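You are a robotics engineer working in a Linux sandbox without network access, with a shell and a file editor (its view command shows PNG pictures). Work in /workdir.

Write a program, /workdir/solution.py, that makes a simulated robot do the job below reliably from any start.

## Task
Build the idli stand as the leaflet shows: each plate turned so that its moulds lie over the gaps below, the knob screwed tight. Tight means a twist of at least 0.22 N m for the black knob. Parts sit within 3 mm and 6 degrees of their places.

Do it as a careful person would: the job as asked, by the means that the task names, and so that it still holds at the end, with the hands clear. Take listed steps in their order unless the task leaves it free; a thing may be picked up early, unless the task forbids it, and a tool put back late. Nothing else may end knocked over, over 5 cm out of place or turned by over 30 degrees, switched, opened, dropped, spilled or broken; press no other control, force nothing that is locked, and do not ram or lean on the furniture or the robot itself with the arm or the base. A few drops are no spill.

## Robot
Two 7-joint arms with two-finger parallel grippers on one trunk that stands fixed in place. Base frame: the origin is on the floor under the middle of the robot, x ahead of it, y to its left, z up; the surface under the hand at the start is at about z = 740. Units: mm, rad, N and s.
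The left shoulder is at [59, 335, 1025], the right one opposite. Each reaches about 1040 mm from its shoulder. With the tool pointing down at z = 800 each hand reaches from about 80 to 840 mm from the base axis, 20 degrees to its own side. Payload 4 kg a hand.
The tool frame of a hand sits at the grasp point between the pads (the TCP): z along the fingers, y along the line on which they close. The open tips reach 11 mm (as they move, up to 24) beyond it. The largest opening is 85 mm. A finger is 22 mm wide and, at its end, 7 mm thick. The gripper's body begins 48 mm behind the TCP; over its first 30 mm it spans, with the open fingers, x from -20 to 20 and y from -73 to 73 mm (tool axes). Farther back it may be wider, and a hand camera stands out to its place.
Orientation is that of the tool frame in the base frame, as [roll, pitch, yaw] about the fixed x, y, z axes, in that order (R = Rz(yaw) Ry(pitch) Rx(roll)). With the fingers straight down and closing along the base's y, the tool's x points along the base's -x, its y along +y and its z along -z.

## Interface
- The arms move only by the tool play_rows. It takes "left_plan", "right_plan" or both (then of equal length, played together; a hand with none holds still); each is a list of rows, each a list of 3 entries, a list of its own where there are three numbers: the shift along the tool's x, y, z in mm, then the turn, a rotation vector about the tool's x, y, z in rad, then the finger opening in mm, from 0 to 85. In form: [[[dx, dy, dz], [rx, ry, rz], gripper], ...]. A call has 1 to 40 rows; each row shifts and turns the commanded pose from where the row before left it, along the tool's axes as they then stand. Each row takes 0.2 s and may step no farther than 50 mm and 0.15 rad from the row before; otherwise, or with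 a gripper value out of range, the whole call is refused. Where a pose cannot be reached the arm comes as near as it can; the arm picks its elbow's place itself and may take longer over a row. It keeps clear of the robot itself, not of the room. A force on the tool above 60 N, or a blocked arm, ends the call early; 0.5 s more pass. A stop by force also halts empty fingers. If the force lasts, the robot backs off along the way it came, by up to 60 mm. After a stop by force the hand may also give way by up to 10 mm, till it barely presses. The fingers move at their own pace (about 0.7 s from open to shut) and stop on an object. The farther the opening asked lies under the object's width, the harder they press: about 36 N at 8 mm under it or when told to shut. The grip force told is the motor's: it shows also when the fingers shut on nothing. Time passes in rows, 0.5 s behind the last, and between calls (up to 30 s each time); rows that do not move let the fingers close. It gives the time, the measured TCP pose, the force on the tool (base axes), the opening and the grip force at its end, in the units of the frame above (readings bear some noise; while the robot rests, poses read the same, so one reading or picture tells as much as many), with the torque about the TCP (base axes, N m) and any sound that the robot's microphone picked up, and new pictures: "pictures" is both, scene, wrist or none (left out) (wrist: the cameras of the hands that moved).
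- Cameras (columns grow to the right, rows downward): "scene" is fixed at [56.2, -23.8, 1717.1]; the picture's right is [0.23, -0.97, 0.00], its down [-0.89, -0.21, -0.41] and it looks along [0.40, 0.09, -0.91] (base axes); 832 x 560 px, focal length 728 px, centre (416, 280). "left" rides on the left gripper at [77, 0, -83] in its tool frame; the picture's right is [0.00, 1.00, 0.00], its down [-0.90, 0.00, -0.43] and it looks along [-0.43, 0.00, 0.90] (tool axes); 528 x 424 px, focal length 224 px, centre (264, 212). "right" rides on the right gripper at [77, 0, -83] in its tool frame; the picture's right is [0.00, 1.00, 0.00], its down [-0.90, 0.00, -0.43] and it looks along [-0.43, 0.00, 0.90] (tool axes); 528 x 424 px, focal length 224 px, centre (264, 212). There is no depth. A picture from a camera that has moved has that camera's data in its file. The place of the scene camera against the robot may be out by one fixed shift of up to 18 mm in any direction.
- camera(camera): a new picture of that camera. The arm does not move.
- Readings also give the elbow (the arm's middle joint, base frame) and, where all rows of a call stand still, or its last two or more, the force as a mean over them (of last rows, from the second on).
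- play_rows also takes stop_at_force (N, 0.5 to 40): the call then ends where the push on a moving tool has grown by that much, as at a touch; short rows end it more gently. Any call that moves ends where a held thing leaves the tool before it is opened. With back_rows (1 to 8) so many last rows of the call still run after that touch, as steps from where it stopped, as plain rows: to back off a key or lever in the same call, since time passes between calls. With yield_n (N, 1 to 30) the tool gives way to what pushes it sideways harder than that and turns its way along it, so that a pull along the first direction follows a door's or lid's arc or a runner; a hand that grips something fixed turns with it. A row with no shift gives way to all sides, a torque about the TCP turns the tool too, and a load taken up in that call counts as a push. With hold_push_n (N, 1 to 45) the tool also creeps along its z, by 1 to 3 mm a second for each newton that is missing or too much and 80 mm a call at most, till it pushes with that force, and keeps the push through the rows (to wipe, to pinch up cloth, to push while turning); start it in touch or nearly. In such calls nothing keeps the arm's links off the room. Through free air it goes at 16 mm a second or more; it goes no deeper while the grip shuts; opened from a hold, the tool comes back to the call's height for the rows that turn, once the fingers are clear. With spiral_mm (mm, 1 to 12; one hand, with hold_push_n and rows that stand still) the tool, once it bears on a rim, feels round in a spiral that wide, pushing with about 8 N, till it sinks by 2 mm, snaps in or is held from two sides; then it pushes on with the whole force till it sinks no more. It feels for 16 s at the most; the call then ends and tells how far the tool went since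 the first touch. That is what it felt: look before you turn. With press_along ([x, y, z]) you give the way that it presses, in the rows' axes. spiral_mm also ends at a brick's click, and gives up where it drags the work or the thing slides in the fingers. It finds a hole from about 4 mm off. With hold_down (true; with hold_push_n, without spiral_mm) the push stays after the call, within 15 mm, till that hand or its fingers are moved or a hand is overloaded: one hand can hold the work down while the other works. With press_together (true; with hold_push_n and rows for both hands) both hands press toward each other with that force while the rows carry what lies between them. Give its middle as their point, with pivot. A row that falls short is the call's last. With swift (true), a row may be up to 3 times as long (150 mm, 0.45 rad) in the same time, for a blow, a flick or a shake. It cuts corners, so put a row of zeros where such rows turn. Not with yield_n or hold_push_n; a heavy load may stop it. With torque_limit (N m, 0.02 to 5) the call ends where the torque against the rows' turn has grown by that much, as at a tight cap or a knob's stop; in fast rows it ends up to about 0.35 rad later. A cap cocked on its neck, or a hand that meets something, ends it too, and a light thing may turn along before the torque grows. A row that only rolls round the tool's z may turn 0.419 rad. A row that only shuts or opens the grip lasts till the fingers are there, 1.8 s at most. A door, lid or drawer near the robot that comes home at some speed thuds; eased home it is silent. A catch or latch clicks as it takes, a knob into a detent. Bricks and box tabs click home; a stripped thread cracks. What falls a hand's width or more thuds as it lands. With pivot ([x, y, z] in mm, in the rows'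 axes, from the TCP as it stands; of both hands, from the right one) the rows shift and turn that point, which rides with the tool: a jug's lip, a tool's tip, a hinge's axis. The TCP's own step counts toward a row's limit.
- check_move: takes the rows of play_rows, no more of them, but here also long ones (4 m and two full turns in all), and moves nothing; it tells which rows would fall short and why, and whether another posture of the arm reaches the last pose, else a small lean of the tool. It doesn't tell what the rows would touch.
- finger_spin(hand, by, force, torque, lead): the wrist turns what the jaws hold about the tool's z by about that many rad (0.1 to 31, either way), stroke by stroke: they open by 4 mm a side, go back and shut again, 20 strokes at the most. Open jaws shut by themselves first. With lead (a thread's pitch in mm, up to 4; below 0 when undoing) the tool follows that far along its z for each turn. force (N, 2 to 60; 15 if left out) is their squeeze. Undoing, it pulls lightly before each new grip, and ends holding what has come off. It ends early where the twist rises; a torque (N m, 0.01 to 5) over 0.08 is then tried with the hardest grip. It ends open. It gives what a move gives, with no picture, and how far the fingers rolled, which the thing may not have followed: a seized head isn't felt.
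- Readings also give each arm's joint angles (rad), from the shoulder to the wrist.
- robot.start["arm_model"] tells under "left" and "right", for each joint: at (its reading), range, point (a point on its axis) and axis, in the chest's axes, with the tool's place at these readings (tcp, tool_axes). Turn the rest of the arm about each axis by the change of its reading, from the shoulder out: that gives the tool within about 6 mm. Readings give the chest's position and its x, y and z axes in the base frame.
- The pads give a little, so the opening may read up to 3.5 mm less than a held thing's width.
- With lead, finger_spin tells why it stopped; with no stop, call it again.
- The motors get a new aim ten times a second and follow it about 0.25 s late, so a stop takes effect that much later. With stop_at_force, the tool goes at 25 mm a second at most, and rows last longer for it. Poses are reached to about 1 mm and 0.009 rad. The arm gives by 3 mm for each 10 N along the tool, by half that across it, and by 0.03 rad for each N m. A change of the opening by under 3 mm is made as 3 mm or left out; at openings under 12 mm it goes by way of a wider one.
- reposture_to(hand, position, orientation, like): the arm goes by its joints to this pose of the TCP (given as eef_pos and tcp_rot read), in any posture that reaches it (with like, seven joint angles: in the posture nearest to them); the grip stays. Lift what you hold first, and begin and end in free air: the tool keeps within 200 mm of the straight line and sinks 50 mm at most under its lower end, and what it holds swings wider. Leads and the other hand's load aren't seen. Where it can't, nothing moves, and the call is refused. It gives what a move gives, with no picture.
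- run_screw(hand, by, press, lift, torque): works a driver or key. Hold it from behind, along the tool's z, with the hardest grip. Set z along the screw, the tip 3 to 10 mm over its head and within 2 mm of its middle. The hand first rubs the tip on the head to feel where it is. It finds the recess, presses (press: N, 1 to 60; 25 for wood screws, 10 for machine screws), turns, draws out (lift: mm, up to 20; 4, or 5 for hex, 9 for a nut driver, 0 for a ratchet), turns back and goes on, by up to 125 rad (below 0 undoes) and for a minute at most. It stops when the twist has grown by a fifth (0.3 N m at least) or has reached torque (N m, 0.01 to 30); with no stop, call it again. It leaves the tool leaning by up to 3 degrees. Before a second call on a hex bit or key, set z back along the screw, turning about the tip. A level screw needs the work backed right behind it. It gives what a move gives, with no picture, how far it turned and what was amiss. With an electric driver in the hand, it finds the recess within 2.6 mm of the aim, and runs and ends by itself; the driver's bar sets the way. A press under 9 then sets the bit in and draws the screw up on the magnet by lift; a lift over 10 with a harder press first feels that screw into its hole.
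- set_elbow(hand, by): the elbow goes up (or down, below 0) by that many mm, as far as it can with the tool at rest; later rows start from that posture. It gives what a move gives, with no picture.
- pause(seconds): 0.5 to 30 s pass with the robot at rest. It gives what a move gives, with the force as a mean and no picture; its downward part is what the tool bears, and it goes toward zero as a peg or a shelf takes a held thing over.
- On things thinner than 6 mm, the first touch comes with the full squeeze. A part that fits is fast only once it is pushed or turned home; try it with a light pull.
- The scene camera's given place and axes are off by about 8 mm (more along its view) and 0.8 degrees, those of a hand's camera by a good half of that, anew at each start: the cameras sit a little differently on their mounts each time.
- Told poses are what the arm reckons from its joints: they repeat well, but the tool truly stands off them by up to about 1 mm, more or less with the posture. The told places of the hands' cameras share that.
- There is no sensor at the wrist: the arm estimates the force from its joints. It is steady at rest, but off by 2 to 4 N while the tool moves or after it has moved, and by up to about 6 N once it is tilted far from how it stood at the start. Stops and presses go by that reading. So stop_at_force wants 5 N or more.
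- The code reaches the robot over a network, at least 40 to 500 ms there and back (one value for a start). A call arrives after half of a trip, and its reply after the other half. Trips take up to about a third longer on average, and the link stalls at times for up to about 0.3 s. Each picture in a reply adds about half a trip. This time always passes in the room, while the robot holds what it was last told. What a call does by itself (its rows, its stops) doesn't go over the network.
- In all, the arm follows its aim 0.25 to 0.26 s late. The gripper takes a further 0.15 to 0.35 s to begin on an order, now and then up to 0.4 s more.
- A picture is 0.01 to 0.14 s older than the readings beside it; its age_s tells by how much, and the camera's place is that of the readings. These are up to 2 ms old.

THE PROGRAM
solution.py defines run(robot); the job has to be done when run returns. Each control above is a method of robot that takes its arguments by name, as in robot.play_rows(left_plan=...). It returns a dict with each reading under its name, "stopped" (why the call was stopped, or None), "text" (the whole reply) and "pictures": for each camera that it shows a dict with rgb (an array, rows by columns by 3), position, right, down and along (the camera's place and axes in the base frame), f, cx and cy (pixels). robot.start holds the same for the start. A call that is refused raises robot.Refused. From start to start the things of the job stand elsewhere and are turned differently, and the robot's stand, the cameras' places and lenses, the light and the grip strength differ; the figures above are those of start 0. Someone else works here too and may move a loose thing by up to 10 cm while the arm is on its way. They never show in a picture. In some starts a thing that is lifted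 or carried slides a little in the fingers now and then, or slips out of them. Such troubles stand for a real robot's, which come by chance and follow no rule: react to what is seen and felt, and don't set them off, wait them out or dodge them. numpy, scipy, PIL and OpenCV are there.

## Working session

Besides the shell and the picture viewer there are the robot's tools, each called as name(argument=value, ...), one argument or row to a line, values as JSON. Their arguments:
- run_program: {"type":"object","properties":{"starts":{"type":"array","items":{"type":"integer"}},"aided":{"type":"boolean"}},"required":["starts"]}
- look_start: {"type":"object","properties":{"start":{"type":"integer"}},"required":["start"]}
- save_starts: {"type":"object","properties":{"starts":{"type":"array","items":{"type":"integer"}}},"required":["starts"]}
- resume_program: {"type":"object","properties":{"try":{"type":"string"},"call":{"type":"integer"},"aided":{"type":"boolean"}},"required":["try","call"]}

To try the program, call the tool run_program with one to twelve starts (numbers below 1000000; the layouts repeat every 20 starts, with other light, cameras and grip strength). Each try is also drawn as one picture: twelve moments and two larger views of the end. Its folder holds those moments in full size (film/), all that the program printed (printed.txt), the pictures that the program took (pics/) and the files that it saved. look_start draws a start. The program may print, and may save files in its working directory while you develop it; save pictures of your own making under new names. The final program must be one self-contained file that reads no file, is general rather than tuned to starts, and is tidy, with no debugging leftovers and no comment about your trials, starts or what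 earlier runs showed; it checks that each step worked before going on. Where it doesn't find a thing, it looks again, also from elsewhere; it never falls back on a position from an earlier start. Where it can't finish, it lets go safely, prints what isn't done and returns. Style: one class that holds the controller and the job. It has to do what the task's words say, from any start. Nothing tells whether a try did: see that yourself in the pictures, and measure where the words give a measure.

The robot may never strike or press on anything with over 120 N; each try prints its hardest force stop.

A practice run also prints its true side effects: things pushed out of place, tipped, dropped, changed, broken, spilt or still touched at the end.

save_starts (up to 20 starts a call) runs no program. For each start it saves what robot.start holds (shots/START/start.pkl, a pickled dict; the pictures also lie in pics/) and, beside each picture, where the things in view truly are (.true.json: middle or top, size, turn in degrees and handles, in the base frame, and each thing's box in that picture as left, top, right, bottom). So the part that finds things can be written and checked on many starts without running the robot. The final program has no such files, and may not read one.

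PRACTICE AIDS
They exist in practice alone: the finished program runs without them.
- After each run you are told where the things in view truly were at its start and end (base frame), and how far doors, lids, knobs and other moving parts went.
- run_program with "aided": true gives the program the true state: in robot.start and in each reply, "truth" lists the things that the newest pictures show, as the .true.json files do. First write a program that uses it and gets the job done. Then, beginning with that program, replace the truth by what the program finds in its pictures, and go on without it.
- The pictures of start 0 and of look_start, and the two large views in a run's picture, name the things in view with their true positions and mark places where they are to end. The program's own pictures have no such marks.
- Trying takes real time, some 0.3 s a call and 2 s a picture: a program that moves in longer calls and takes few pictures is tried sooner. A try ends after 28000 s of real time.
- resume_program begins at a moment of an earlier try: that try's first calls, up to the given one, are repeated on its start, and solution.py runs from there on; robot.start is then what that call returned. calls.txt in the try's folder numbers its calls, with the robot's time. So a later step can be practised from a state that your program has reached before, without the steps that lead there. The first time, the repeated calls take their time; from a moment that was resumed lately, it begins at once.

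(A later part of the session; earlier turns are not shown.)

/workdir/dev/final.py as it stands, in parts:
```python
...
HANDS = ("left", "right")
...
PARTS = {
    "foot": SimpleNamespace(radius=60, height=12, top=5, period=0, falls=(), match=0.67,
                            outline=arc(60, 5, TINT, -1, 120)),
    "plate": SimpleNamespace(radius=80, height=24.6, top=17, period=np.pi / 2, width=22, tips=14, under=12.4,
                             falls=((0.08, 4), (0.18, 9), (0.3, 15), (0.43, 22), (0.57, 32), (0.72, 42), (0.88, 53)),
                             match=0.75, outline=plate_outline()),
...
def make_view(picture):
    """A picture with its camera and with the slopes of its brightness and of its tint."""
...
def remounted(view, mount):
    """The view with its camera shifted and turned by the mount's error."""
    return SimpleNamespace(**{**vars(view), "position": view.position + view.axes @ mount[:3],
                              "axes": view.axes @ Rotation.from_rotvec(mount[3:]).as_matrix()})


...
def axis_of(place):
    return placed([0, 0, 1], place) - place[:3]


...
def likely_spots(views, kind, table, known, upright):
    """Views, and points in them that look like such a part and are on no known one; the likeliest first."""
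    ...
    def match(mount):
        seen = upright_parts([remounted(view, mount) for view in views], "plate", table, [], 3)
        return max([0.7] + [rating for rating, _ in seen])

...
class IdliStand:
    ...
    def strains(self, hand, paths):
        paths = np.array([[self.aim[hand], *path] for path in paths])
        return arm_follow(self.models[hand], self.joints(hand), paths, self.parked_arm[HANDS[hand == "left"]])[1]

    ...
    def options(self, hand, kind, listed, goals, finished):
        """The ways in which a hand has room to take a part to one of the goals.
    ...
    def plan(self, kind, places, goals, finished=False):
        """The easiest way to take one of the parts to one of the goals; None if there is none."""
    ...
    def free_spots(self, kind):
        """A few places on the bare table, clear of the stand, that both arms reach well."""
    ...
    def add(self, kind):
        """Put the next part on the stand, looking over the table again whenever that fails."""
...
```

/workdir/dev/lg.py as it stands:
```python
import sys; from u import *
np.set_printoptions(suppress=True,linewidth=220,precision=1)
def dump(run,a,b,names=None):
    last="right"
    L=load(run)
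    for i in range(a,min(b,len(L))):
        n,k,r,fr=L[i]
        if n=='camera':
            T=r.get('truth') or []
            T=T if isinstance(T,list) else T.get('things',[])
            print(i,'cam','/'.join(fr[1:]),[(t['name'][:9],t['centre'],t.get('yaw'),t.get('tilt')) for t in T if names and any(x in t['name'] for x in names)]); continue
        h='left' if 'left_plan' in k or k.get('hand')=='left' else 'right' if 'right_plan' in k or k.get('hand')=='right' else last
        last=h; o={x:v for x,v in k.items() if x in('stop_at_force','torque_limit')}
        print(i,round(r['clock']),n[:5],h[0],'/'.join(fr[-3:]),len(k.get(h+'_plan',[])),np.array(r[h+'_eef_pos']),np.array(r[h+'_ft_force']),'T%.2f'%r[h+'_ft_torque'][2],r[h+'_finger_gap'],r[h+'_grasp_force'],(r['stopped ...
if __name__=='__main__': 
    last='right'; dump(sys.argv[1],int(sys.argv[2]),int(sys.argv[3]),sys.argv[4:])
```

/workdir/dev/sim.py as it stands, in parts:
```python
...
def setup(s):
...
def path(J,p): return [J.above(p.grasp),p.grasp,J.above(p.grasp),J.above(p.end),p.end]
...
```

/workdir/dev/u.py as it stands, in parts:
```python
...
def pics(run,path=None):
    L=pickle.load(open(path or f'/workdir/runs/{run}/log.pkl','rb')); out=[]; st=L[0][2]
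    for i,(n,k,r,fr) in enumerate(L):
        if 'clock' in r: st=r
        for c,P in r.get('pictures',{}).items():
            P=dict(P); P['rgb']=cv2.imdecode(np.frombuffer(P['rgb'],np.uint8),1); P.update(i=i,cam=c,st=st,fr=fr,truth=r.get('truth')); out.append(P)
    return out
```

View /workdir/dev/o.png

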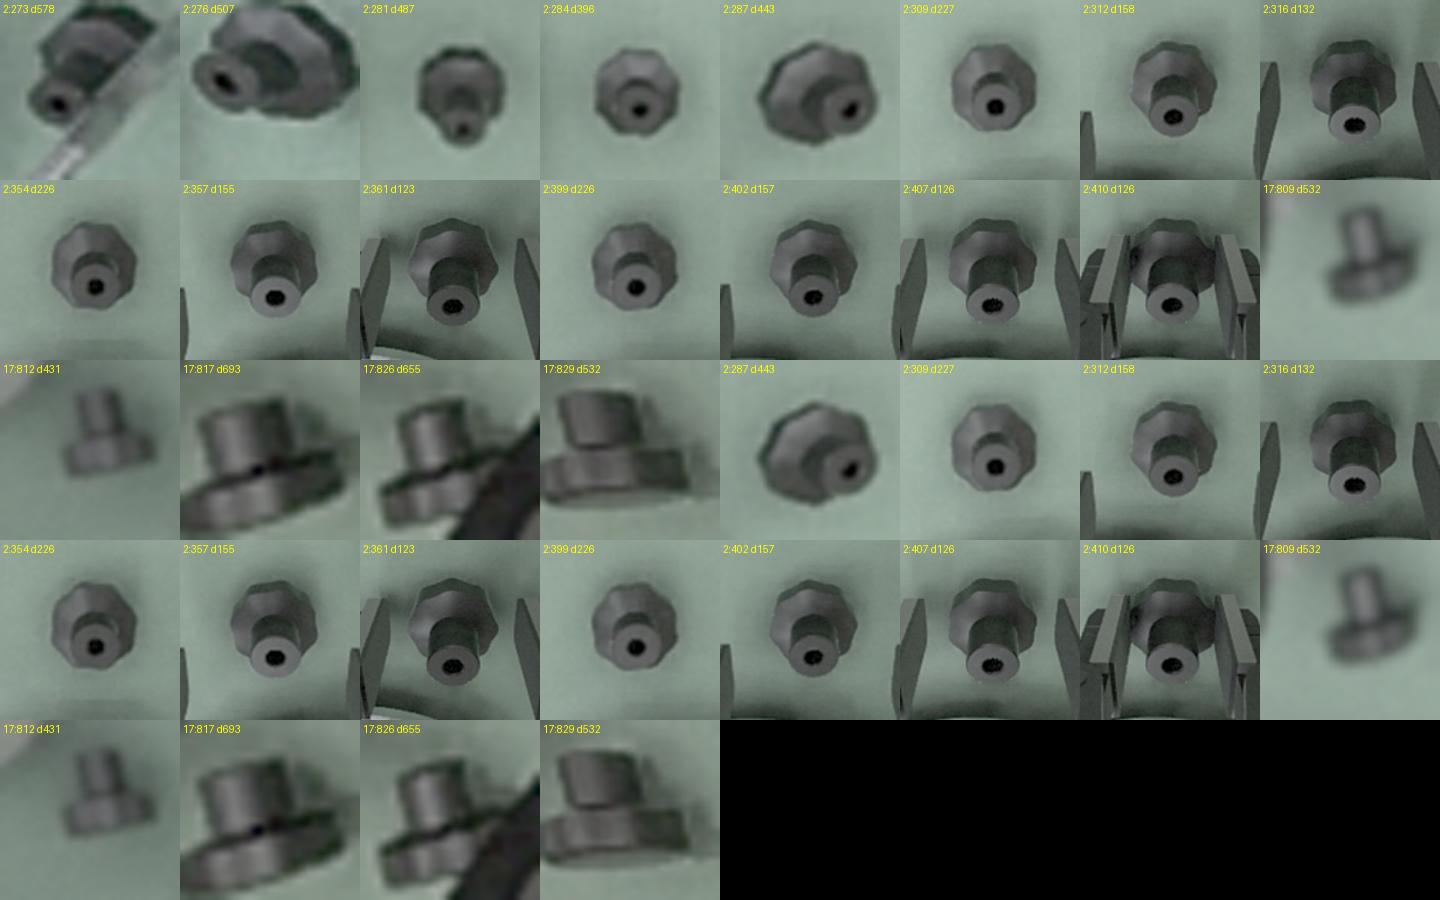

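```bash
cd /workdir/dev; python lg.py 023_start3 98 118 sleeve | cut -c1-330; echo; python lg.py 015_start13 325 345 washer | cut -c1-250; echo; python lg.py 022_start1 228 250 plate | cut -c1-330; cat sim.py; cat x_drop.py
```

```text
98 cam add/put_on/pick/look [('spacer sl', [365.0, 41.0, 751.0], 158.0, 0), ('spacer sl', [282.0, 106.0, 751.0], -98.0, 0), ('spacer sl', [594.0, 94.0, 751.0], 60.0, 0), ('spacer sl', [291.0, 49.0, 751.0], -140.0, 0)]
99 168 play_ l put_on/pick/move 6 [592.8  86.5 775.1] [-1.3  0.1 -0.7] T0.02 34.3 0.1 
100 169 play_ l bring/shift_by/move 3 [591.6  87.  770.3] [-1.  -1.4  0.9] T-0.01 34.3 0.1 
101 170 pause l put_on/pick/look 0 [591.6  86.9 770.4] [-1.1 -1.5  0.9] T-0.01 34.3 0.1 
102 cam add/put_on/pick/look [('spacer sl', [365.0, 41.0, 751.0], 158.0, 0), ('spacer sl', [282.0, 106.0, 751.0], -98.0, 0), ('spacer sl', [594.0, 94.0, 751.0], 60.0, 0), ('spacer sl', [291.0, 49.0, 751.0], -140.0, 0)]
103 172 play_ l put_on/pick/grip 1 [591.6  86.9 770.5] [-1.  -1.4  1.1] T-0.01 18.0 21.7 
104 173 pause l put_on/pick/look 0 [591.6  86.9 770.5] [-1.  -1.4  1.1] T0.00 18.0 22.1 
105 cam add/put_on/pick/look [('spacer sl', [365.0, 41.0, 751.0], 158.0, 0), ('spacer sl', [282.0, 106.0, 751.0], -98.0, 0), ('spacer sl', [595.0, 93.0, 751.0], 60.0, 0), ('spacer sl', [291.0, 49.0, 751.0], -140.0, 0)]
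106 175 play_ l rise/shift_by/move 9 [590.2  87.3 957.7] [-0.4  1.8 -0.4] T-0.19 0.0 17.8 stopped in row 9 (left hand): the held thing left 
107 177 play_ l put_down/let_go/grip 1 [590.3  87.5 957.8] [-0.6  2.2 -0.4] T-0.18 34.0 0.1 
108 177 play_ l rise/shift_by/move 1 [590.2  87.5 973.1] [-1.   0.6 -1.6] T-0.14 34.0 0.0 
109 180 play_ l overview/travel/move 11 [ 370.   169.  1051.7] [-0.5  0.7 -2.4] T0.02 85.3 0.1 
110 181 pause l survey/overview/look 0 [ 370.1  169.  1051.6] [-0.6  0.8 -2.6] T0.02 85.3 0.1 
111 cam add/survey/overview/look [('spacer sl', [365.0, 41.0, 751.0], 158.0, 0), ('spacer sl', [282.0, 106.0, 751.0], -98.0, 0), ('spacer sl', [594.0, 92.0, 751.0], 5.0, 0), ('spacer sl', [291.0, 49.0, 751.0], -140.0, 0)]
112 183 play_ l overview/travel/move 6 [ 560.2  170.  1050.9] [-2.1  0.7 -0.1] T0.05 85.3 0.1 
113 184 pause l survey/overview/look 0 [ 560.2  169.9 1050.9] [-2.   0.7 -0.1] T0.05 85.3 0.0 
114 cam add/survey/overview/look [('spacer sl', [365.0, 41.0, 751.0], 158.0, 0), ('spacer sl', [282.0, 106.0, 751.0], -98.0, 0), ('spacer sl', [594.0, 92.0, 751.0], 5.0, 0), ('spacer sl', [291.0, 49.0, 751.0], -140.0, 0)]
115 188 play_ l use/park/move 10 [ 360.8  479.6 1079.8] [-1.6  0.8  0. ] T0.02 85.3 0.0 
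116 190 repos l overview/use/park 0 [ 360.7  479.7 1079.8] [-1.1  0.3 -0.5] T0.06 85.3 0.1 
117 192 play_ r overview/travel/move 11 [ 369.  -169.6 1051.2] [ 1.8  0.  -0.1] T0.16 85.3 0.0 

325 458 play_ r put_on/pick/move 3 [587.4 -38.9 766.1] [ 2.2 -1.1  0.6] T-0.03 41.6 0.1 
326 459 play_ r bring/shift_by/move 2 [587.8 -37.7 762.8] [ 1.3 -1.9  1.4] T0.21 41.6 0.0 
327 460 play_ r bring/shift_by/move 1 [587.5 -38.7 762.8] [ 1.2 -1.7  0.9] T0.16 41.6 0.0 
328 461 pause r put_on/pick/look 0 [587.5 -38.6 762.9] [ 1.2 -1.8  0.9] T0.15 41.6 0.2 
329 cam add/put_on/pick/look [('red washe', [589.0, -38.0, 742.0], -140.0, 0)]
330 463 play_ r put_on/pick/grip 1 [587.9 -38.5 764. ] [ 1.1 -1.8  3.2] T0.00 25.3 37.9 
331 464 pause r put_on/pick/look 0 [587.8 -38.5 764. ] [ 1.2 -1.8  3.4] T0.00 25.3 37.7 
332 cam add/put_on/pick/look [('red washe', [589.0, -38.0, 743.0], -139.0, 0)]
333 467 play_ r rise/shift_by/move 9 [587.8 -39.  973.7] [ 1.8 -0.1  1. ] T0.06 0.0 30.7 stopped in row 9 (right hand): the held thing left
334 468 play_ r put_down/let_go/grip 1 [587.8 -39.1 973.7] [ 1.8 -0.3  0.7] T0.07 41.9 0.1 
335 474 play_ r survey/travel/move 23 [ 370.1 -170.2 1050.9] [ 1.8 -1.9  1.3] T0.09 85.1 0.1 
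336 475 pause r add/survey/look 0 [ 369.9 -170.6 1051. ] [ 2.2 -1.6  0.9] T0.11 85.1 0.1 
337 cam add/survey/look [('red washe', [591.0, -38.0, 742.0], -118.0, 0)]
338 477 play_ r survey/travel/move 6 [ 560.4 -170.3 1050.6] [ 2.  -1.5  1.6] T-0.05 85.1 0.0 
339 478 pause r add/survey/look 0 [ 559.5 -170.1 1051.1] [ 1.7 -1.8  1.4] T-0.02 85.1 0.0 
340 cam add/survey/look [('red washe', [591.0, -38.0, 742.0], -118.0, 0)]
341 481 play_ r use/park/move 10 [ 359.9 -480.2 1080.2] [ 0.7  0.3 -0.5] T-0.14 85.1 0.0 
342 482 repos r survey/use/park 0 [ 359.9 -480.2 1080.1] [ 0.6  0.2 -0.4] T-0.10 85.1 0.1 
343 485 play_ l survey/travel/move 11 [ 370.1  169.7 1051.8] [ 0.1 -0.4  0.7] T0.12 85.1 0.1 
344 486 pause l add/survey/look 0 [ 370.1  170.1 1051.9] [ 0.2 -0.4  0.7] T0.11 85.1 0.1 

228 414 pause r put_on/pick/look 0 [ 360.  -480.3 1080.4] [ 0.  -1.7 -2. ] T0.05 85.1 0.1 
229 cam add/put_on/pick/look [('idli plat', [327.0, 192.0, 752.0], 108.0, 0), ('idli plat', [344.0, -240.0, 752.0], 162.0, 0), ('idli plat', [416.0, -2.0, 774.0], 57.0, 0), ('idli plat', [541.0, -217.0, 752.0], 123.0, 0)]
230 416 play_ l put_on/pick/move 4 [331.6 187.1 783.6] [1.  1.  0.7] T0.19 38.1 0.1 
231 418 play_ l bring/shift_by/move 2 [331.5 186.8 780.8] [1.1 1.1 0.3] T0.08 38.1 0.1 
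232 419 pause l put_on/pick/look 0 [331.5 186.8 780.9] [1.  1.2 0.3] T0.07 38.1 0.1 
233 cam add/put_on/pick/look [('idli plat', [327.0, 192.0, 752.0], 108.0, 0), ('idli plat', [344.0, -240.0, 752.0], 162.0, 0), ('idli plat', [416.0, -2.0, 774.0], 57.0, 0), ('idli plat', [541.0, -217.0, 752.0], 123.0, 0)]
234 422 play_ l put_on/pick/grip 1 [331.5 187.2 781.2] [2.1 1.2 2. ] T0.02 20.5 32.0 
235 423 pause l put_on/pick/look 0 [331.5 187.1 781.2] [2.2 1.5 2.2] T0.04 20.5 32.3 
236 cam add/put_on/pick/look [('idli plat', [328.0, 192.0, 752.0], 108.0, 0), ('idli plat', [344.0, -240.0, 752.0], 162.0, 0), ('idli plat', [416.0, -2.0, 774.0], 57.0, 0), ('idli plat', [541.0, -217.0, 752.0], 123.0, 0)]
237 425 play_ l rise/shift_by/move 8 [331.5 187.3 872.2] [ 1.3  0.7 -0.4] T-0.06 0.0 25.4 stopped in row 4 (left hand): the held thing left 
238 427 play_ l put_down/let_go/grip 1 [331.6 187.3 871.9] [ 0.6  0.4 -0.6] T-0.08 38.1 0.1 
239 429 play_ l rise/shift_by/move 5 [331.4 186.3 973.3] [0.3 0.8 0.1] T-0.15 38.1 0.1 
240 434 play_ l overview/travel/move 20 [ 370.3  169.5 1051. ] [ 0.1  1.5 -0.3] T-0.01 85.1 0.1 
241 435 pause l survey/overview/look 0 [ 370.4  169.7 1051. ] [ 0.2  1.5 -0.2] T0.00 85.1 0.0 
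242 cam add/survey/overview/look [('idli plat', [326.0, 192.0, 752.0], 108.0, 0), ('idli plat', [344.0, -240.0, 752.0], 162.0, 0), ('idli plat', [416.0, -2.0, 774.0], 57.0, 0), ('idli plat', [541.0, -217.0, 752.0], 123.0, 0)]
243 438 play_ l overview/travel/move 6 [ 560.5  169.1 1050.5] [-0.5  0.6  1.2] T-0.07 85.1 0.1 
244 439 pause l survey/overview/look 0 [ 560.1  169.1 1050.8] [-0.5  0.5  1.1] T-0.08 85.1 0.2 
245 cam add/survey/overview/look [('idli plat', [326.0, 192.0, 752.0], 108.0, 0), ('idli plat', [344.0, -240.0, 752.0], 162.0, 0), ('idli plat', [416.0, -2.0, 774.0], 57.0, 0), ('idli plat', [541.0, -217.0, 752.0], 123.0, 0)]
246 443 play_ l use/park/move 10 [ 361.   479.7 1079.2] [1.1 0.3 0.8] T0.20 85.1 0.0 
247 446 repos l overview/use/park 0 [ 359.8  480.3 1080.5] [ 0.6  0.7 -0.1] T0.04 85.1 0.0 
248 449 play_ r overview/travel/move 11 [ 370.  -169.2 1050.3] [ 0.3 -2.2 -0.7] T0.07 85.1 0.1 
249 451 pause r survey/overview/look 0 [ 370.  -169.4 1050.4] [ 0.4 -2.2 -0.6] T0.05 85.1 0.0 
# offline check of the planner on the 20 layouts, with true places
import pickle,json,sys,time
exec(open('/workdir/dev/final.py').read())
np.set_printoptions(suppress=True,linewidth=200,precision=2)
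KIND={'spacer sleeve':'sleeve','idli plate':'plate','red washer':'washer','black knob':'knob','idli stand foot':'foot'}
class R: pass
def nearest(model,pose,like):
    q=like.copy()
    for it in range(60):
        tcp,tool,places,axes=arm_chain(model,q[None]); goal=tool_axes(pose[3],pose[4])
        miss=np.r_[(pose[:3]-tcp[0])/300,np.cross(tool[0],goal,axis=0).sum(1)/2]
        J=np.concatenate([np.cross(axes[0],tcp[0]-places[0])/300,axes[0]],1).T; Ji=np.linalg.pinv(J)
        q=q+0.5*(Ji@miss+(np.eye(7)-Ji@J)@(like-q))
    return q
def layout(s):
    T={tuple(t['centre']):t for c in ('left','right','scene') for t in (lambda j:j if isinstance(j,list) else j['things'])(json.load(open(f'/workdir/shots/{s}/pics/000_{c}.true.json')))}
    return list(T.values())
def setup(s):
    r=R(); r.start=dict(pickle.load(open(f'/workdir/shots/{s}/start.pkl','rb'))); J=IdliStand(r); T=layout(s)
    def park(h):
        pose=PARKED*[1,SIDE[h],1,SIDE[h],1]; q=nearest(J.models[h],pose,EASY_POSTURE); J.state[h+'_joint angles']=q; J.aim[h]=pose
        tcp,_,pl,_=arm_chain(J.models[h],q[None]); J.parked_arm[h]=arm_points(tcp,pl)[0]; J.working=None
    J.park=park; park('left'); park('right')
    for t in T:
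        if t['name'] in KIND: J.loose.setdefault(KIND[t['name']],[]).append(np.r_[t['centre'][:2],740,np.radians(t['yaw']),0,0])
    J.top=J.loose.pop('foot')[0]
    V=[make_view(r.start['pictures'][h]) for h in HANDS]
    L=[t for t in T if t['name']=='leaflet']; lx=min([t['centre'][0] for t in L]+[880])-100
    J.clutter=np.array([[lx+d,y,740+min(45+2.7*d,270)] for d in range(0,150,12) for y in range(-500,500,12)],float)
    J.room=np.full(MAP.shape[:2],100.); J.room[(MAP[...,0]<240)|(MAP[...,0]>lx-50)]=0
    return J
def follow(J,h,path):
    q,st=arm_follow(J.models[h],J.joints(h),np.array([[J.aim[h],*path]]),J.parked_arm[HANDS[h=='left']]); J.state[h+'_joint angles']=q[0]; J.aim[h]=path[-1]; return st[0]

def path(J,p): return [J.above(p.grasp),p.grasp,J.above(p.grasp),J.above(p.end),p.end]
if __name__=='__main__':
  for s in map(int,sys.argv[1:]) if sys.argv[1:] else range(20):
    J=setup(s); out=[]; t0=time.time()
    def do(p):
        J.use(p.hand); P=path(J,p); st=follow(J,p.hand,P+[P[3]]); J.loose[p.kind]=[o for o in J.loose[p.kind] if o is not p.place]; return st
    def aside(kind,places):
        p=J.plan(kind,places,J.free_spots(kind))
        if p is None: out.append('NOASIDE'); return False
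        st=do(p); J.loose[kind].append(np.r_[p.point,p.place[3]+p.end[3]-p.grasp[3],0,0]); out.append(f'[{kind[0]} {st:.1f}]'); return True
    def put_on(p):
        kind=p.kind; st=do(p); out.append(f'{kind[0]}{p.hand[0].upper()}{p.lean:.1f}/{st:.1f}'+(f'!{p.room:.0f}' if p.room<10 else '')); J.to_do.pop(0)
        if kind!='knob': J.seat+=PARTS[kind].height-PARTS[kind].under
        if kind=='plate': J.top=np.r_[p.point,p.place[3]+p.end[3]-p.grasp[3],0,0]
        return True
    J.move_aside=aside; J.survey=lambda:None; J.put_on=put_on
    try:
        while J.to_do: J.add(J.to_do[0])
    except (RuntimeError,KeyError) as e: out.append(repr(e))
    print(s,J.top[:2],' '.join(out),round(time.time()-t0),flush=True)

# ---- practice harness: lets parts fall on their way to see how they land
def _build(self):
    rng = np.random.default_rng(int(abs(self.state['left_eef_pos'][0]) * 10))
    for hand in HANDS: self.park(hand)
    self.survey()
    self.table = np.mean([self.calibrate(hand) for hand in HANDS[::-1]])
    self.survey()
    n = int(rng.integers(0, 3))
    for _ in range(2 * n + 1):
        self.add(self.to_do[0])
    for kind in ['knob', 'washer'] + ['sleeve'] * (3 - n) + ['plate']:
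        plan = self.plan(kind, self.loose[kind], [(np.r_[self.top[:2], self.table + ROD], None)])
        if plan is None or not self.pick(plan): continue
        self.rise(plan.hand)
        a = self.aim[plan.hand]; b = pose_for(np.r_[self.top[:2], self.table + ROD + 25], self.held.point, plan.end, plan.lean)
        share = rng.uniform(0.45, 0.9) if kind == 'plate' else rng.uniform(0, 0.8)
        self.move(plan.hand, a + share * (b - a))
        at = self.held_place()[:3]
        self.let_go(); self.robot.pause(seconds=2)
        self.look(plan.hand)
        print('drop', kind, n, at.round(), self.top[:2].round())
    for spots in SURVEY_SPOTS:
        for hand in HANDS:
            self.use(hand); self.opening[hand] = 85.0
            for x, y, yaw in spots:
                self.travel(hand, np.array([x, SIDE[hand] * y, self.table + 310, SIDE[hand] * yaw, 0])); self.look(hand)
    print('mounts', {h: m.tolist() for h, m in self.mount.items()}, self.table)
IdliStand.build = _build
```

```bash
cd /workdir/dev; grep -l "drop knob" ../runs/*/notes.txt ../runs/*/printed.txt 2>/dev/null; python - <<'E'
from u import *
import glob,os
for f in sorted(glob.glob('/workdir/runs/01[1-9]*')):
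    t=''
    for n in ('notes.txt','printed.txt'):
        if os.path.exists(f+'/'+n): t+=open(f+'/'+n).read()
    if 'drop knob' not in t: continue
    print(f,[l for l in t.split('\n') if 'drop knob' in l or 'drop sleeve' in l])
    P=pics(os.path.basename(f)); T={}
    for p in P[-10:]:
        for x in p['truth'] or []:
            if 'black kn' in x['name'] or 'sleeve' in x['name']: T[(x['name'][:6],round(x['centre'][0]/10),round(x['centre'][1]/10),x['centre'][2])]=x.get('tilt')
    print('   ',T)
E
```

```text
../runs/013_start0/notes.txt
../runs/013_start2/notes.txt
../runs/013_start4/notes.txt
../runs/013_start5/notes.txt
../runs/013_start6/notes.txt
../runs/024_start2/notes.txt
../runs/024_start5/notes.txt
../runs/025_start1/notes.txt
../runs/025_start4/notes.txt
../runs/025_start5/notes.txt
../runs/025_start6/notes.txt
/workdir/runs/013_start0 ['239 drop knob 2 [397. -70. 937.] [505. -11.]', '278 drop sleeve 2 [267.   4. 943.] [505. -11.]']
    {('spacer', 51, -1, 832.0): 3, ('spacer', 51, -1, 763.0): 1, ('spacer', 51, -1, 798.0): 4, ('spacer', 27, 0, 751.0): 0, ('black ', 40, -7, 755.0): 0}
/workdir/runs/013_start2 ['127 drop knob 0 [578.  42. 935.] [595. -31.]', '167 drop sleeve 0 [482. -82. 939.] [595. -31.]', '187 drop sleeve 0 [528. -33. 935.] [595. -31.]', '207 drop sleeve 0 [477. -52. 935.] [595. -31.]']
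    {('spacer', 20, 7, 57.0): 0, ('spacer', 48, -8, 751.0): 0, ('spacer', 60, -3, 763.0): 0, ('spacer', 52, -7, 748.0): 90, ('black ', 58, 4, 758.0): 169}
/workdir/runs/013_start4 ['255 drop knob 2 [395.  -0. 935.] [439.  21.]', '294 drop sleeve 2 [523.  -2. 941.] [439.  21.]']
    {('spacer', 44, 2, 797.0): 0, ('spacer', 50, -1, 786.0): 99, ('spacer', 44, 2, 833.0): 4, ('spacer', 44, 2, 763.0): 0, ('black ', 40, 0, 814.0): 63}
/workdir/runs/013_start5 ['124 drop knob 0 [365. -17. 935.] [557.  25.]', '173 drop sleeve 0 [411.  -7. 944.] [557.  25.]', '193 drop sleeve 0 [494.  12. 935.] [557.  25.]']
    {('spacer', 25, 3, 751.0): 0, ('spacer', 38, -9, 751.0): 0, ('spacer', 56, 3, 763.0): 0, ('spacer', 41, -1, 751.0): 0, ('black ', 34, -1, 755.0): 0}
/workdir/runs/013_start6 ['129 drop knob 0 [372.  81. 936.] [537. 108.]', '167 drop sleeve 0 [383. 141. 945.] [537. 108.]', '189 drop sleeve 0 [436. 115. 938.] [537. 108.]', '209 drop sleeve 0 [402. 107. 937.] [537. 108.]']
    {('spacer', 41, -23, 8.0): 90, ('spacer', 54, 11, 763.0): 0, ('spacer', 40, 8, 751.0): 0, ('spacer', 41, 5, 756.0): 0, ('black ', 37, 8, 755.0): 0}
```

```bash
cd /workdir/dev; cat > sim3.py <<'E'
exec(open('sim.py').read().split("if __name__")[0])
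from multiprocessing import Pool
def one(s):
    rng=np.random.default_rng(s); out=[]
    J=setup(s)
    for k,p0 in enumerate(list(J.loose['sleeve'])):
        a=rng.uniform(0,6.28)
        while True:
            xy=p0[:2]+rng.normal(0,35,2)
            if xy[0]>200 and np.linalg.norm(xy-J.top[:2])>75 and all(np.linalg.norm(xy-q[:2])>PARTS[kk].radius+14 for kk,Q in J.loose.items() for q in Q if q is not p0): break
        p=np.r_[xy,749,0,np.pi/2*np.cos(a),np.pi/2*np.sin(a)]; p[:3]-=11*axis_of(p); J.loose['sleeve'][k]=p
        G=J.free_spots('sleeve'); r=J.plan('sleeve',[p],G)
        why=''
        if r is None:
            for h in HANDS:
                O=list(J.options(h,'sleeve',p,G,False)); 
                why+=' %s:%d'%(h[0],len(O))
                if O:
                    st=J.strains(h,[path(J,o) for o in O]); st0=J.strains(h,[path(J,o)[:2] for o in O]); why+=' %.1f/%.1f'%(st.min(),st0.min())
        J.loose['sleeve'][k]=p0
        out.append((s,xy.round(),round(np.degrees(np.arctan2(*axis_of(p)[1::-1]))%180),None if r is None else (r.hand[0],r.lean,round(r.grasp[3],1),round(J.strains(r.hand,[path(J,r)])[0],2),round(r.room)),why))
    return out
R=sum(Pool(8).map(one,range(20)),[])
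for r in R:
    if r[3] is None: print(*r)
print(np.mean([r[3] is not None for r in R]))
E
nproc; OMP_NUM_THREADS=1 python sim3.py
```

```text
2
1 [298. -37.] 100 None  l:18 1.4/1.4 r:15 2.1/2.1
2 [294. -48.] 4 None  l:0 r:0
3 [345.  25.] 121 None  l:0 r:0
4 [392. 165.] 106 None  l:0 r:0
5 [259. -53.] 13 None  l:19 1.4/1.4 r:32 1.2/1.2
6 [242. 110.] 109 None  l:33 5.1/5.1 r:14 1.5/1.5
8 [488. -77.] 68 None  l:0 r:0
9 [297.   2.] 43 None  l:0 r:0
13 [285.  33.] 41 None  l:14 1.3/0.5 r:13 1.5/1.2
13 [353. 102.] 71 None  l:13 2.0/2.0 r:22 2.0/2.0
13 [262.   8.] 58 None  l:0 r:0
14 [601. 120.] 29 None  l:0 r:0
14 [384. 220.] 4 None  l:0 r:0
16 [275. 234.] 114 None  l:29 3.8/3.8 r:30 189.1/144.9
16 [339.  52.] 10 None  l:0 r:0
17 [ 526. -157.] 34 None  l:0 r:0
17 [ 359. -143.] 42 None  l:40 1.0/1.0 r:63 4.0/4.0
17 [ 445. -125.] 1 None  l:19 155.5/25.5 r:12 1.5/1.5
18 [511. 106.] 120 None  l:35 2.1/2.1 r:42 1.1/1.1
18 [443. -83.] 81 None  l:30 6.1/1.9 r:30 1.0/1.0
19 [ 377. -101.] 112 None  l:10 17.2/17.2 r:10 2.1/2.1
19 [547. 116.] 60 None  l:0 r:0
0.725
```

```bash
cd /workdir/dev; cat > v1.py <<'E'
import sys,re,ast; from u import *
exec(open('final.py').read())
np.set_printoptions(suppress=True,linewidth=200,precision=2)
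KIND={'spacer sleeve':'sleeve','idli plate':'plate','red washer':'washer','black knob':'knob','idli stand foot':'foot'}
def mounts(run):
    M={};T=[]
    for l in open(f'/workdir/runs/{run}/notes.txt'):
        m=re.match(r'\d+ calibrate (\w+) (\S+) (\[.*\])',l)
        if m: M[m[1]]=np.array(ast.literal_eval(m[3])); T.append(float(m[2]))
    return M,np.mean(T)
def surveys(run):
    P=pics(run); G=[]; last=-99
    for p in P:
        if 'overview' in p['fr']:
            if p['i']-last>8 or len(G[-1])==10: G.append([])
            G[-1].append(p); last=p['i']
    return G
def things(ps):
    T={}
    for p in ps:
        for t in p['truth'] or []:
            if t['name'] in KIND and t['centre'][2]>700 and not any(np.linalg.norm(np.array(t['centre'])-u['centre'])<6 and u['name']==t['name'] for u in T.values()): T[len(T)]=t
    return list(T.values())
if __name__=='__main__':
  for s in (0,2,9,10,12,14,16,17):
    run='026_start%d'%s; M,table=mounts(run); done=set()
    for g in surveys(run):
        if len(g)<10: continue
        T=things(g); lying=[t for t in T if t['tilt']>45 and 'plate' not in t['name']]
        key=tuple(tuple(np.round(np.array(t['centre'])/10)) for t in lying)
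        if not lying or key in done: continue
        done.add(key)
        V=[remounted(make_view(p),M[p['cam']]) for p in g]
        known=[(KIND[t['name']],np.r_[t['centre'][:2],max(t['foot_top_z'][0],table) if 'foot' not in t['name'] else table,0,0,0]) for t in T if t not in lying]
        for kind in {KIND[t['name']] for t in lying}:
            S=[]
            for view,pt in likely_spots(V,kind,table,known,False):
                for c in S:
                    if np.linalg.norm(c[0]-pt)<25: c[1]+=1; break
                else: S.append([pt,1])
            print(s,g[0]['i'],kind,'true',[t['centre'][:2] for t in lying if KIND[t['name']]==kind],'n',len(S))
            print('    ',' '.join('%s(%d,%d)x%d'%('*' if any(np.linalg.norm(c[0][:2]-t['centre'][:2])<22 for t in lying) else '',*c[0][:2],c[1]) for c in S[:14]))
E
OMP_NUM_THREADS=1 python v1.py
```

```text
0 311 sleeve true [[263.0, 3.0]] n 126
     (464,496)x6 *(265,-1)x8 (376,504)x8 (400,418)x12 (388,529)x4 (377,457)x10 (445,391)x18 (506,393)x11 (470,385)x6 (418,558)x6 (544,427)x11 (454,570)x4 (508,-523)x11 (481,-577)x8
2 136 sleeve true [[482.0, 28.0]] n 100
     (517,444)x5 *(482,24)x10 (437,382)x17 (430,460)x12 (424,415)x6 (488,345)x15 (461,355)x6 (448,490)x9 (523,337)x8 (485,514)x9 (524,517)x7 (526,27)x1 (728,94)x9 (583,375)x10
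2 190 sleeve true [[482.0, 28.0], [492.0, 147.0]] n 105
     (515,442)x6 *(488,151)x11 *(482,22)x10 (436,385)x15 (467,354)x16 (440,480)x12 (506,337)x11 (422,438)x10 (427,412)x4 (475,510)x11 (541,340)x8 (524,517)x10 (728,96)x8 (559,-576)x3
2 273 sleeve true [[482.0, 28.0], [492.0, 147.0]] n 109
     (515,444)x6 *(493,145)x10 *(589,-151)x14 *(482,22)x10 (442,378)x17 (425,441)x12 (506,337)x12 (434,471)x9 (470,352)x13 (428,405)x6 (454,496)x8 (533,339)x7 (532,516)x7 (497,517)x7
2 273 knob true [[595.0, -149.0]] n 24
     *(590,-138)x5 (509,433)x3 (706,444)x2 *(503,142)x5 *(491,21)x5 (472,492)x3 *(479,157)x3 (545,-439)x1 (350,559)x1 (284,-84)x4 (515,-439)x2 (553,333)x1 (566,484)x1 (239,93)x1
9 275 sleeve true [[153.0, 102.0]] n 122
     (466,490)x6 (395,423)x12 (376,495)x9 (511,393)x12 (377,459)x8 (457,382)x18 (415,403)x8 (391,531)x6 (541,420)x9 (413,553)x4 (478,-573)x6 (506,-531)x10 (458,-532)x9 (676,201)x12
9 330 sleeve true [[153.0, 102.0], [318.0, 31.0]] n 122
     (467,493)x6 *(317,33)x4 (376,495)x8 (517,397)x11 (394,424)x11 (388,526)x4 (377,459)x6 (472,387)x17 (415,403)x9 (407,549)x4 (439,387)x5 (542,423)x8 (677,202)x14 (458,-532)x10
10 253 sleeve true [[318.0, 46.0]] n 99
     (467,597)x3 *(316,45)x5 (422,495)x14 (446,484)x7 (397,517)x5 (374,580)x6 (377,553)x3 (481,484)x6 (508,-427)x15 (511,495)x6 (487,-477)x11 (319,-471)x5 (694,-48)x13 (541,523)x4
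10 310 sleeve true [[361.0, -45.0], [319.0, 48.0]] n 106
     *(319,42)x5 (467,598)x4 *(359,-39)x6 (464,483)x11 (412,502)x11 (392,523)x3 (377,598)x4 (377,556)x3 (436,487)x3 (511,495)x9 (322,-477)x8 (487,-477)x10 (508,-427)x14 (535,516)x3
12 232 sleeve true [[260.0, 63.0]] n 131
     (464,391)x7 *(263,55)x4 (413,376)x2 (481,289)x22 (407,315)x18 (506,297)x10 (376,361)x16 (397,445)x12 (433,301)x11 (347,-247)x4 (380,421)x6 (373,391)x4 (533,318)x9 (427,466)x9
14 227 sleeve true [[501.0, 222.0]] n 95
     (515,546)x3 *(499,225)x11 (427,516)x9 (436,484)x9 (461,454)x12 (500,438)x10 (430,565)x7 (533,-525)x7 (554,-481)x7 (527,433)x6 (368,-525)x6 (509,-483)x6 (563,447)x5 (712,-192)x14
16 115 sleeve true [[326.0, 164.0]] n 101
     (517,544)x5 *(326,154)x4 (442,474)x11 (425,517)x10 (463,453)x8 (487,441)x6 (511,432)x7 (424,550)x4 (451,598)x3 (368,-523)x4 (535,-523)x6 (557,-478)x5 (436,577)x2 (503,142)x1
17 153 sleeve true [[384.0, -27.0]] n 100
     (512,397)x5 *(388,-19)x7 (427,373)x19 (446,325)x17 (436,427)x10 (472,300)x16 (506,289)x13 (452,447)x8 (479,465)x7 (551,297)x12 (520,471)x8 (695,408)x8 (583,321)x9 (746,21)x10
17 364 sleeve true [[384.0, -27.0], [440.0, -130.0]] n 98
     (512,397)x6 *(440,-120)x10 *(388,-19)x7 (427,372)x19 (437,336)x14 (436,426)x13 (463,309)x14 (508,289)x19 (422,399)x3 (455,450)x8 (542,294)x10 (521,469)x9 (494,469)x5 (574,312)x8
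17 809 sleeve true [[384.0, -27.0], [440.0, -130.0]] n 107
     (514,397)x5 *(436,-118)x12 *(388,-19)x7 *(646,-291)x11 (427,375)x16 (437,429)x11 (433,343)x14 (448,319)x10 (514,289)x19 (470,460)x11 (472,300)x12 (542,294)x6 (568,307)x6 (502,471)x6
17 809 knob true [[645.0, -291.0]] n 25
     *(640,-283)x4 (329,576)x1 (514,382)x4 *(446,-138)x4 (436,-106)x5 *(398,-13)x4 (706,400)x2 *(374,-42)x2 (545,-487)x1 (571,435)x3 (349,592)x1 (518,273)x2 (482,450)x2 (511,-492)x2
```

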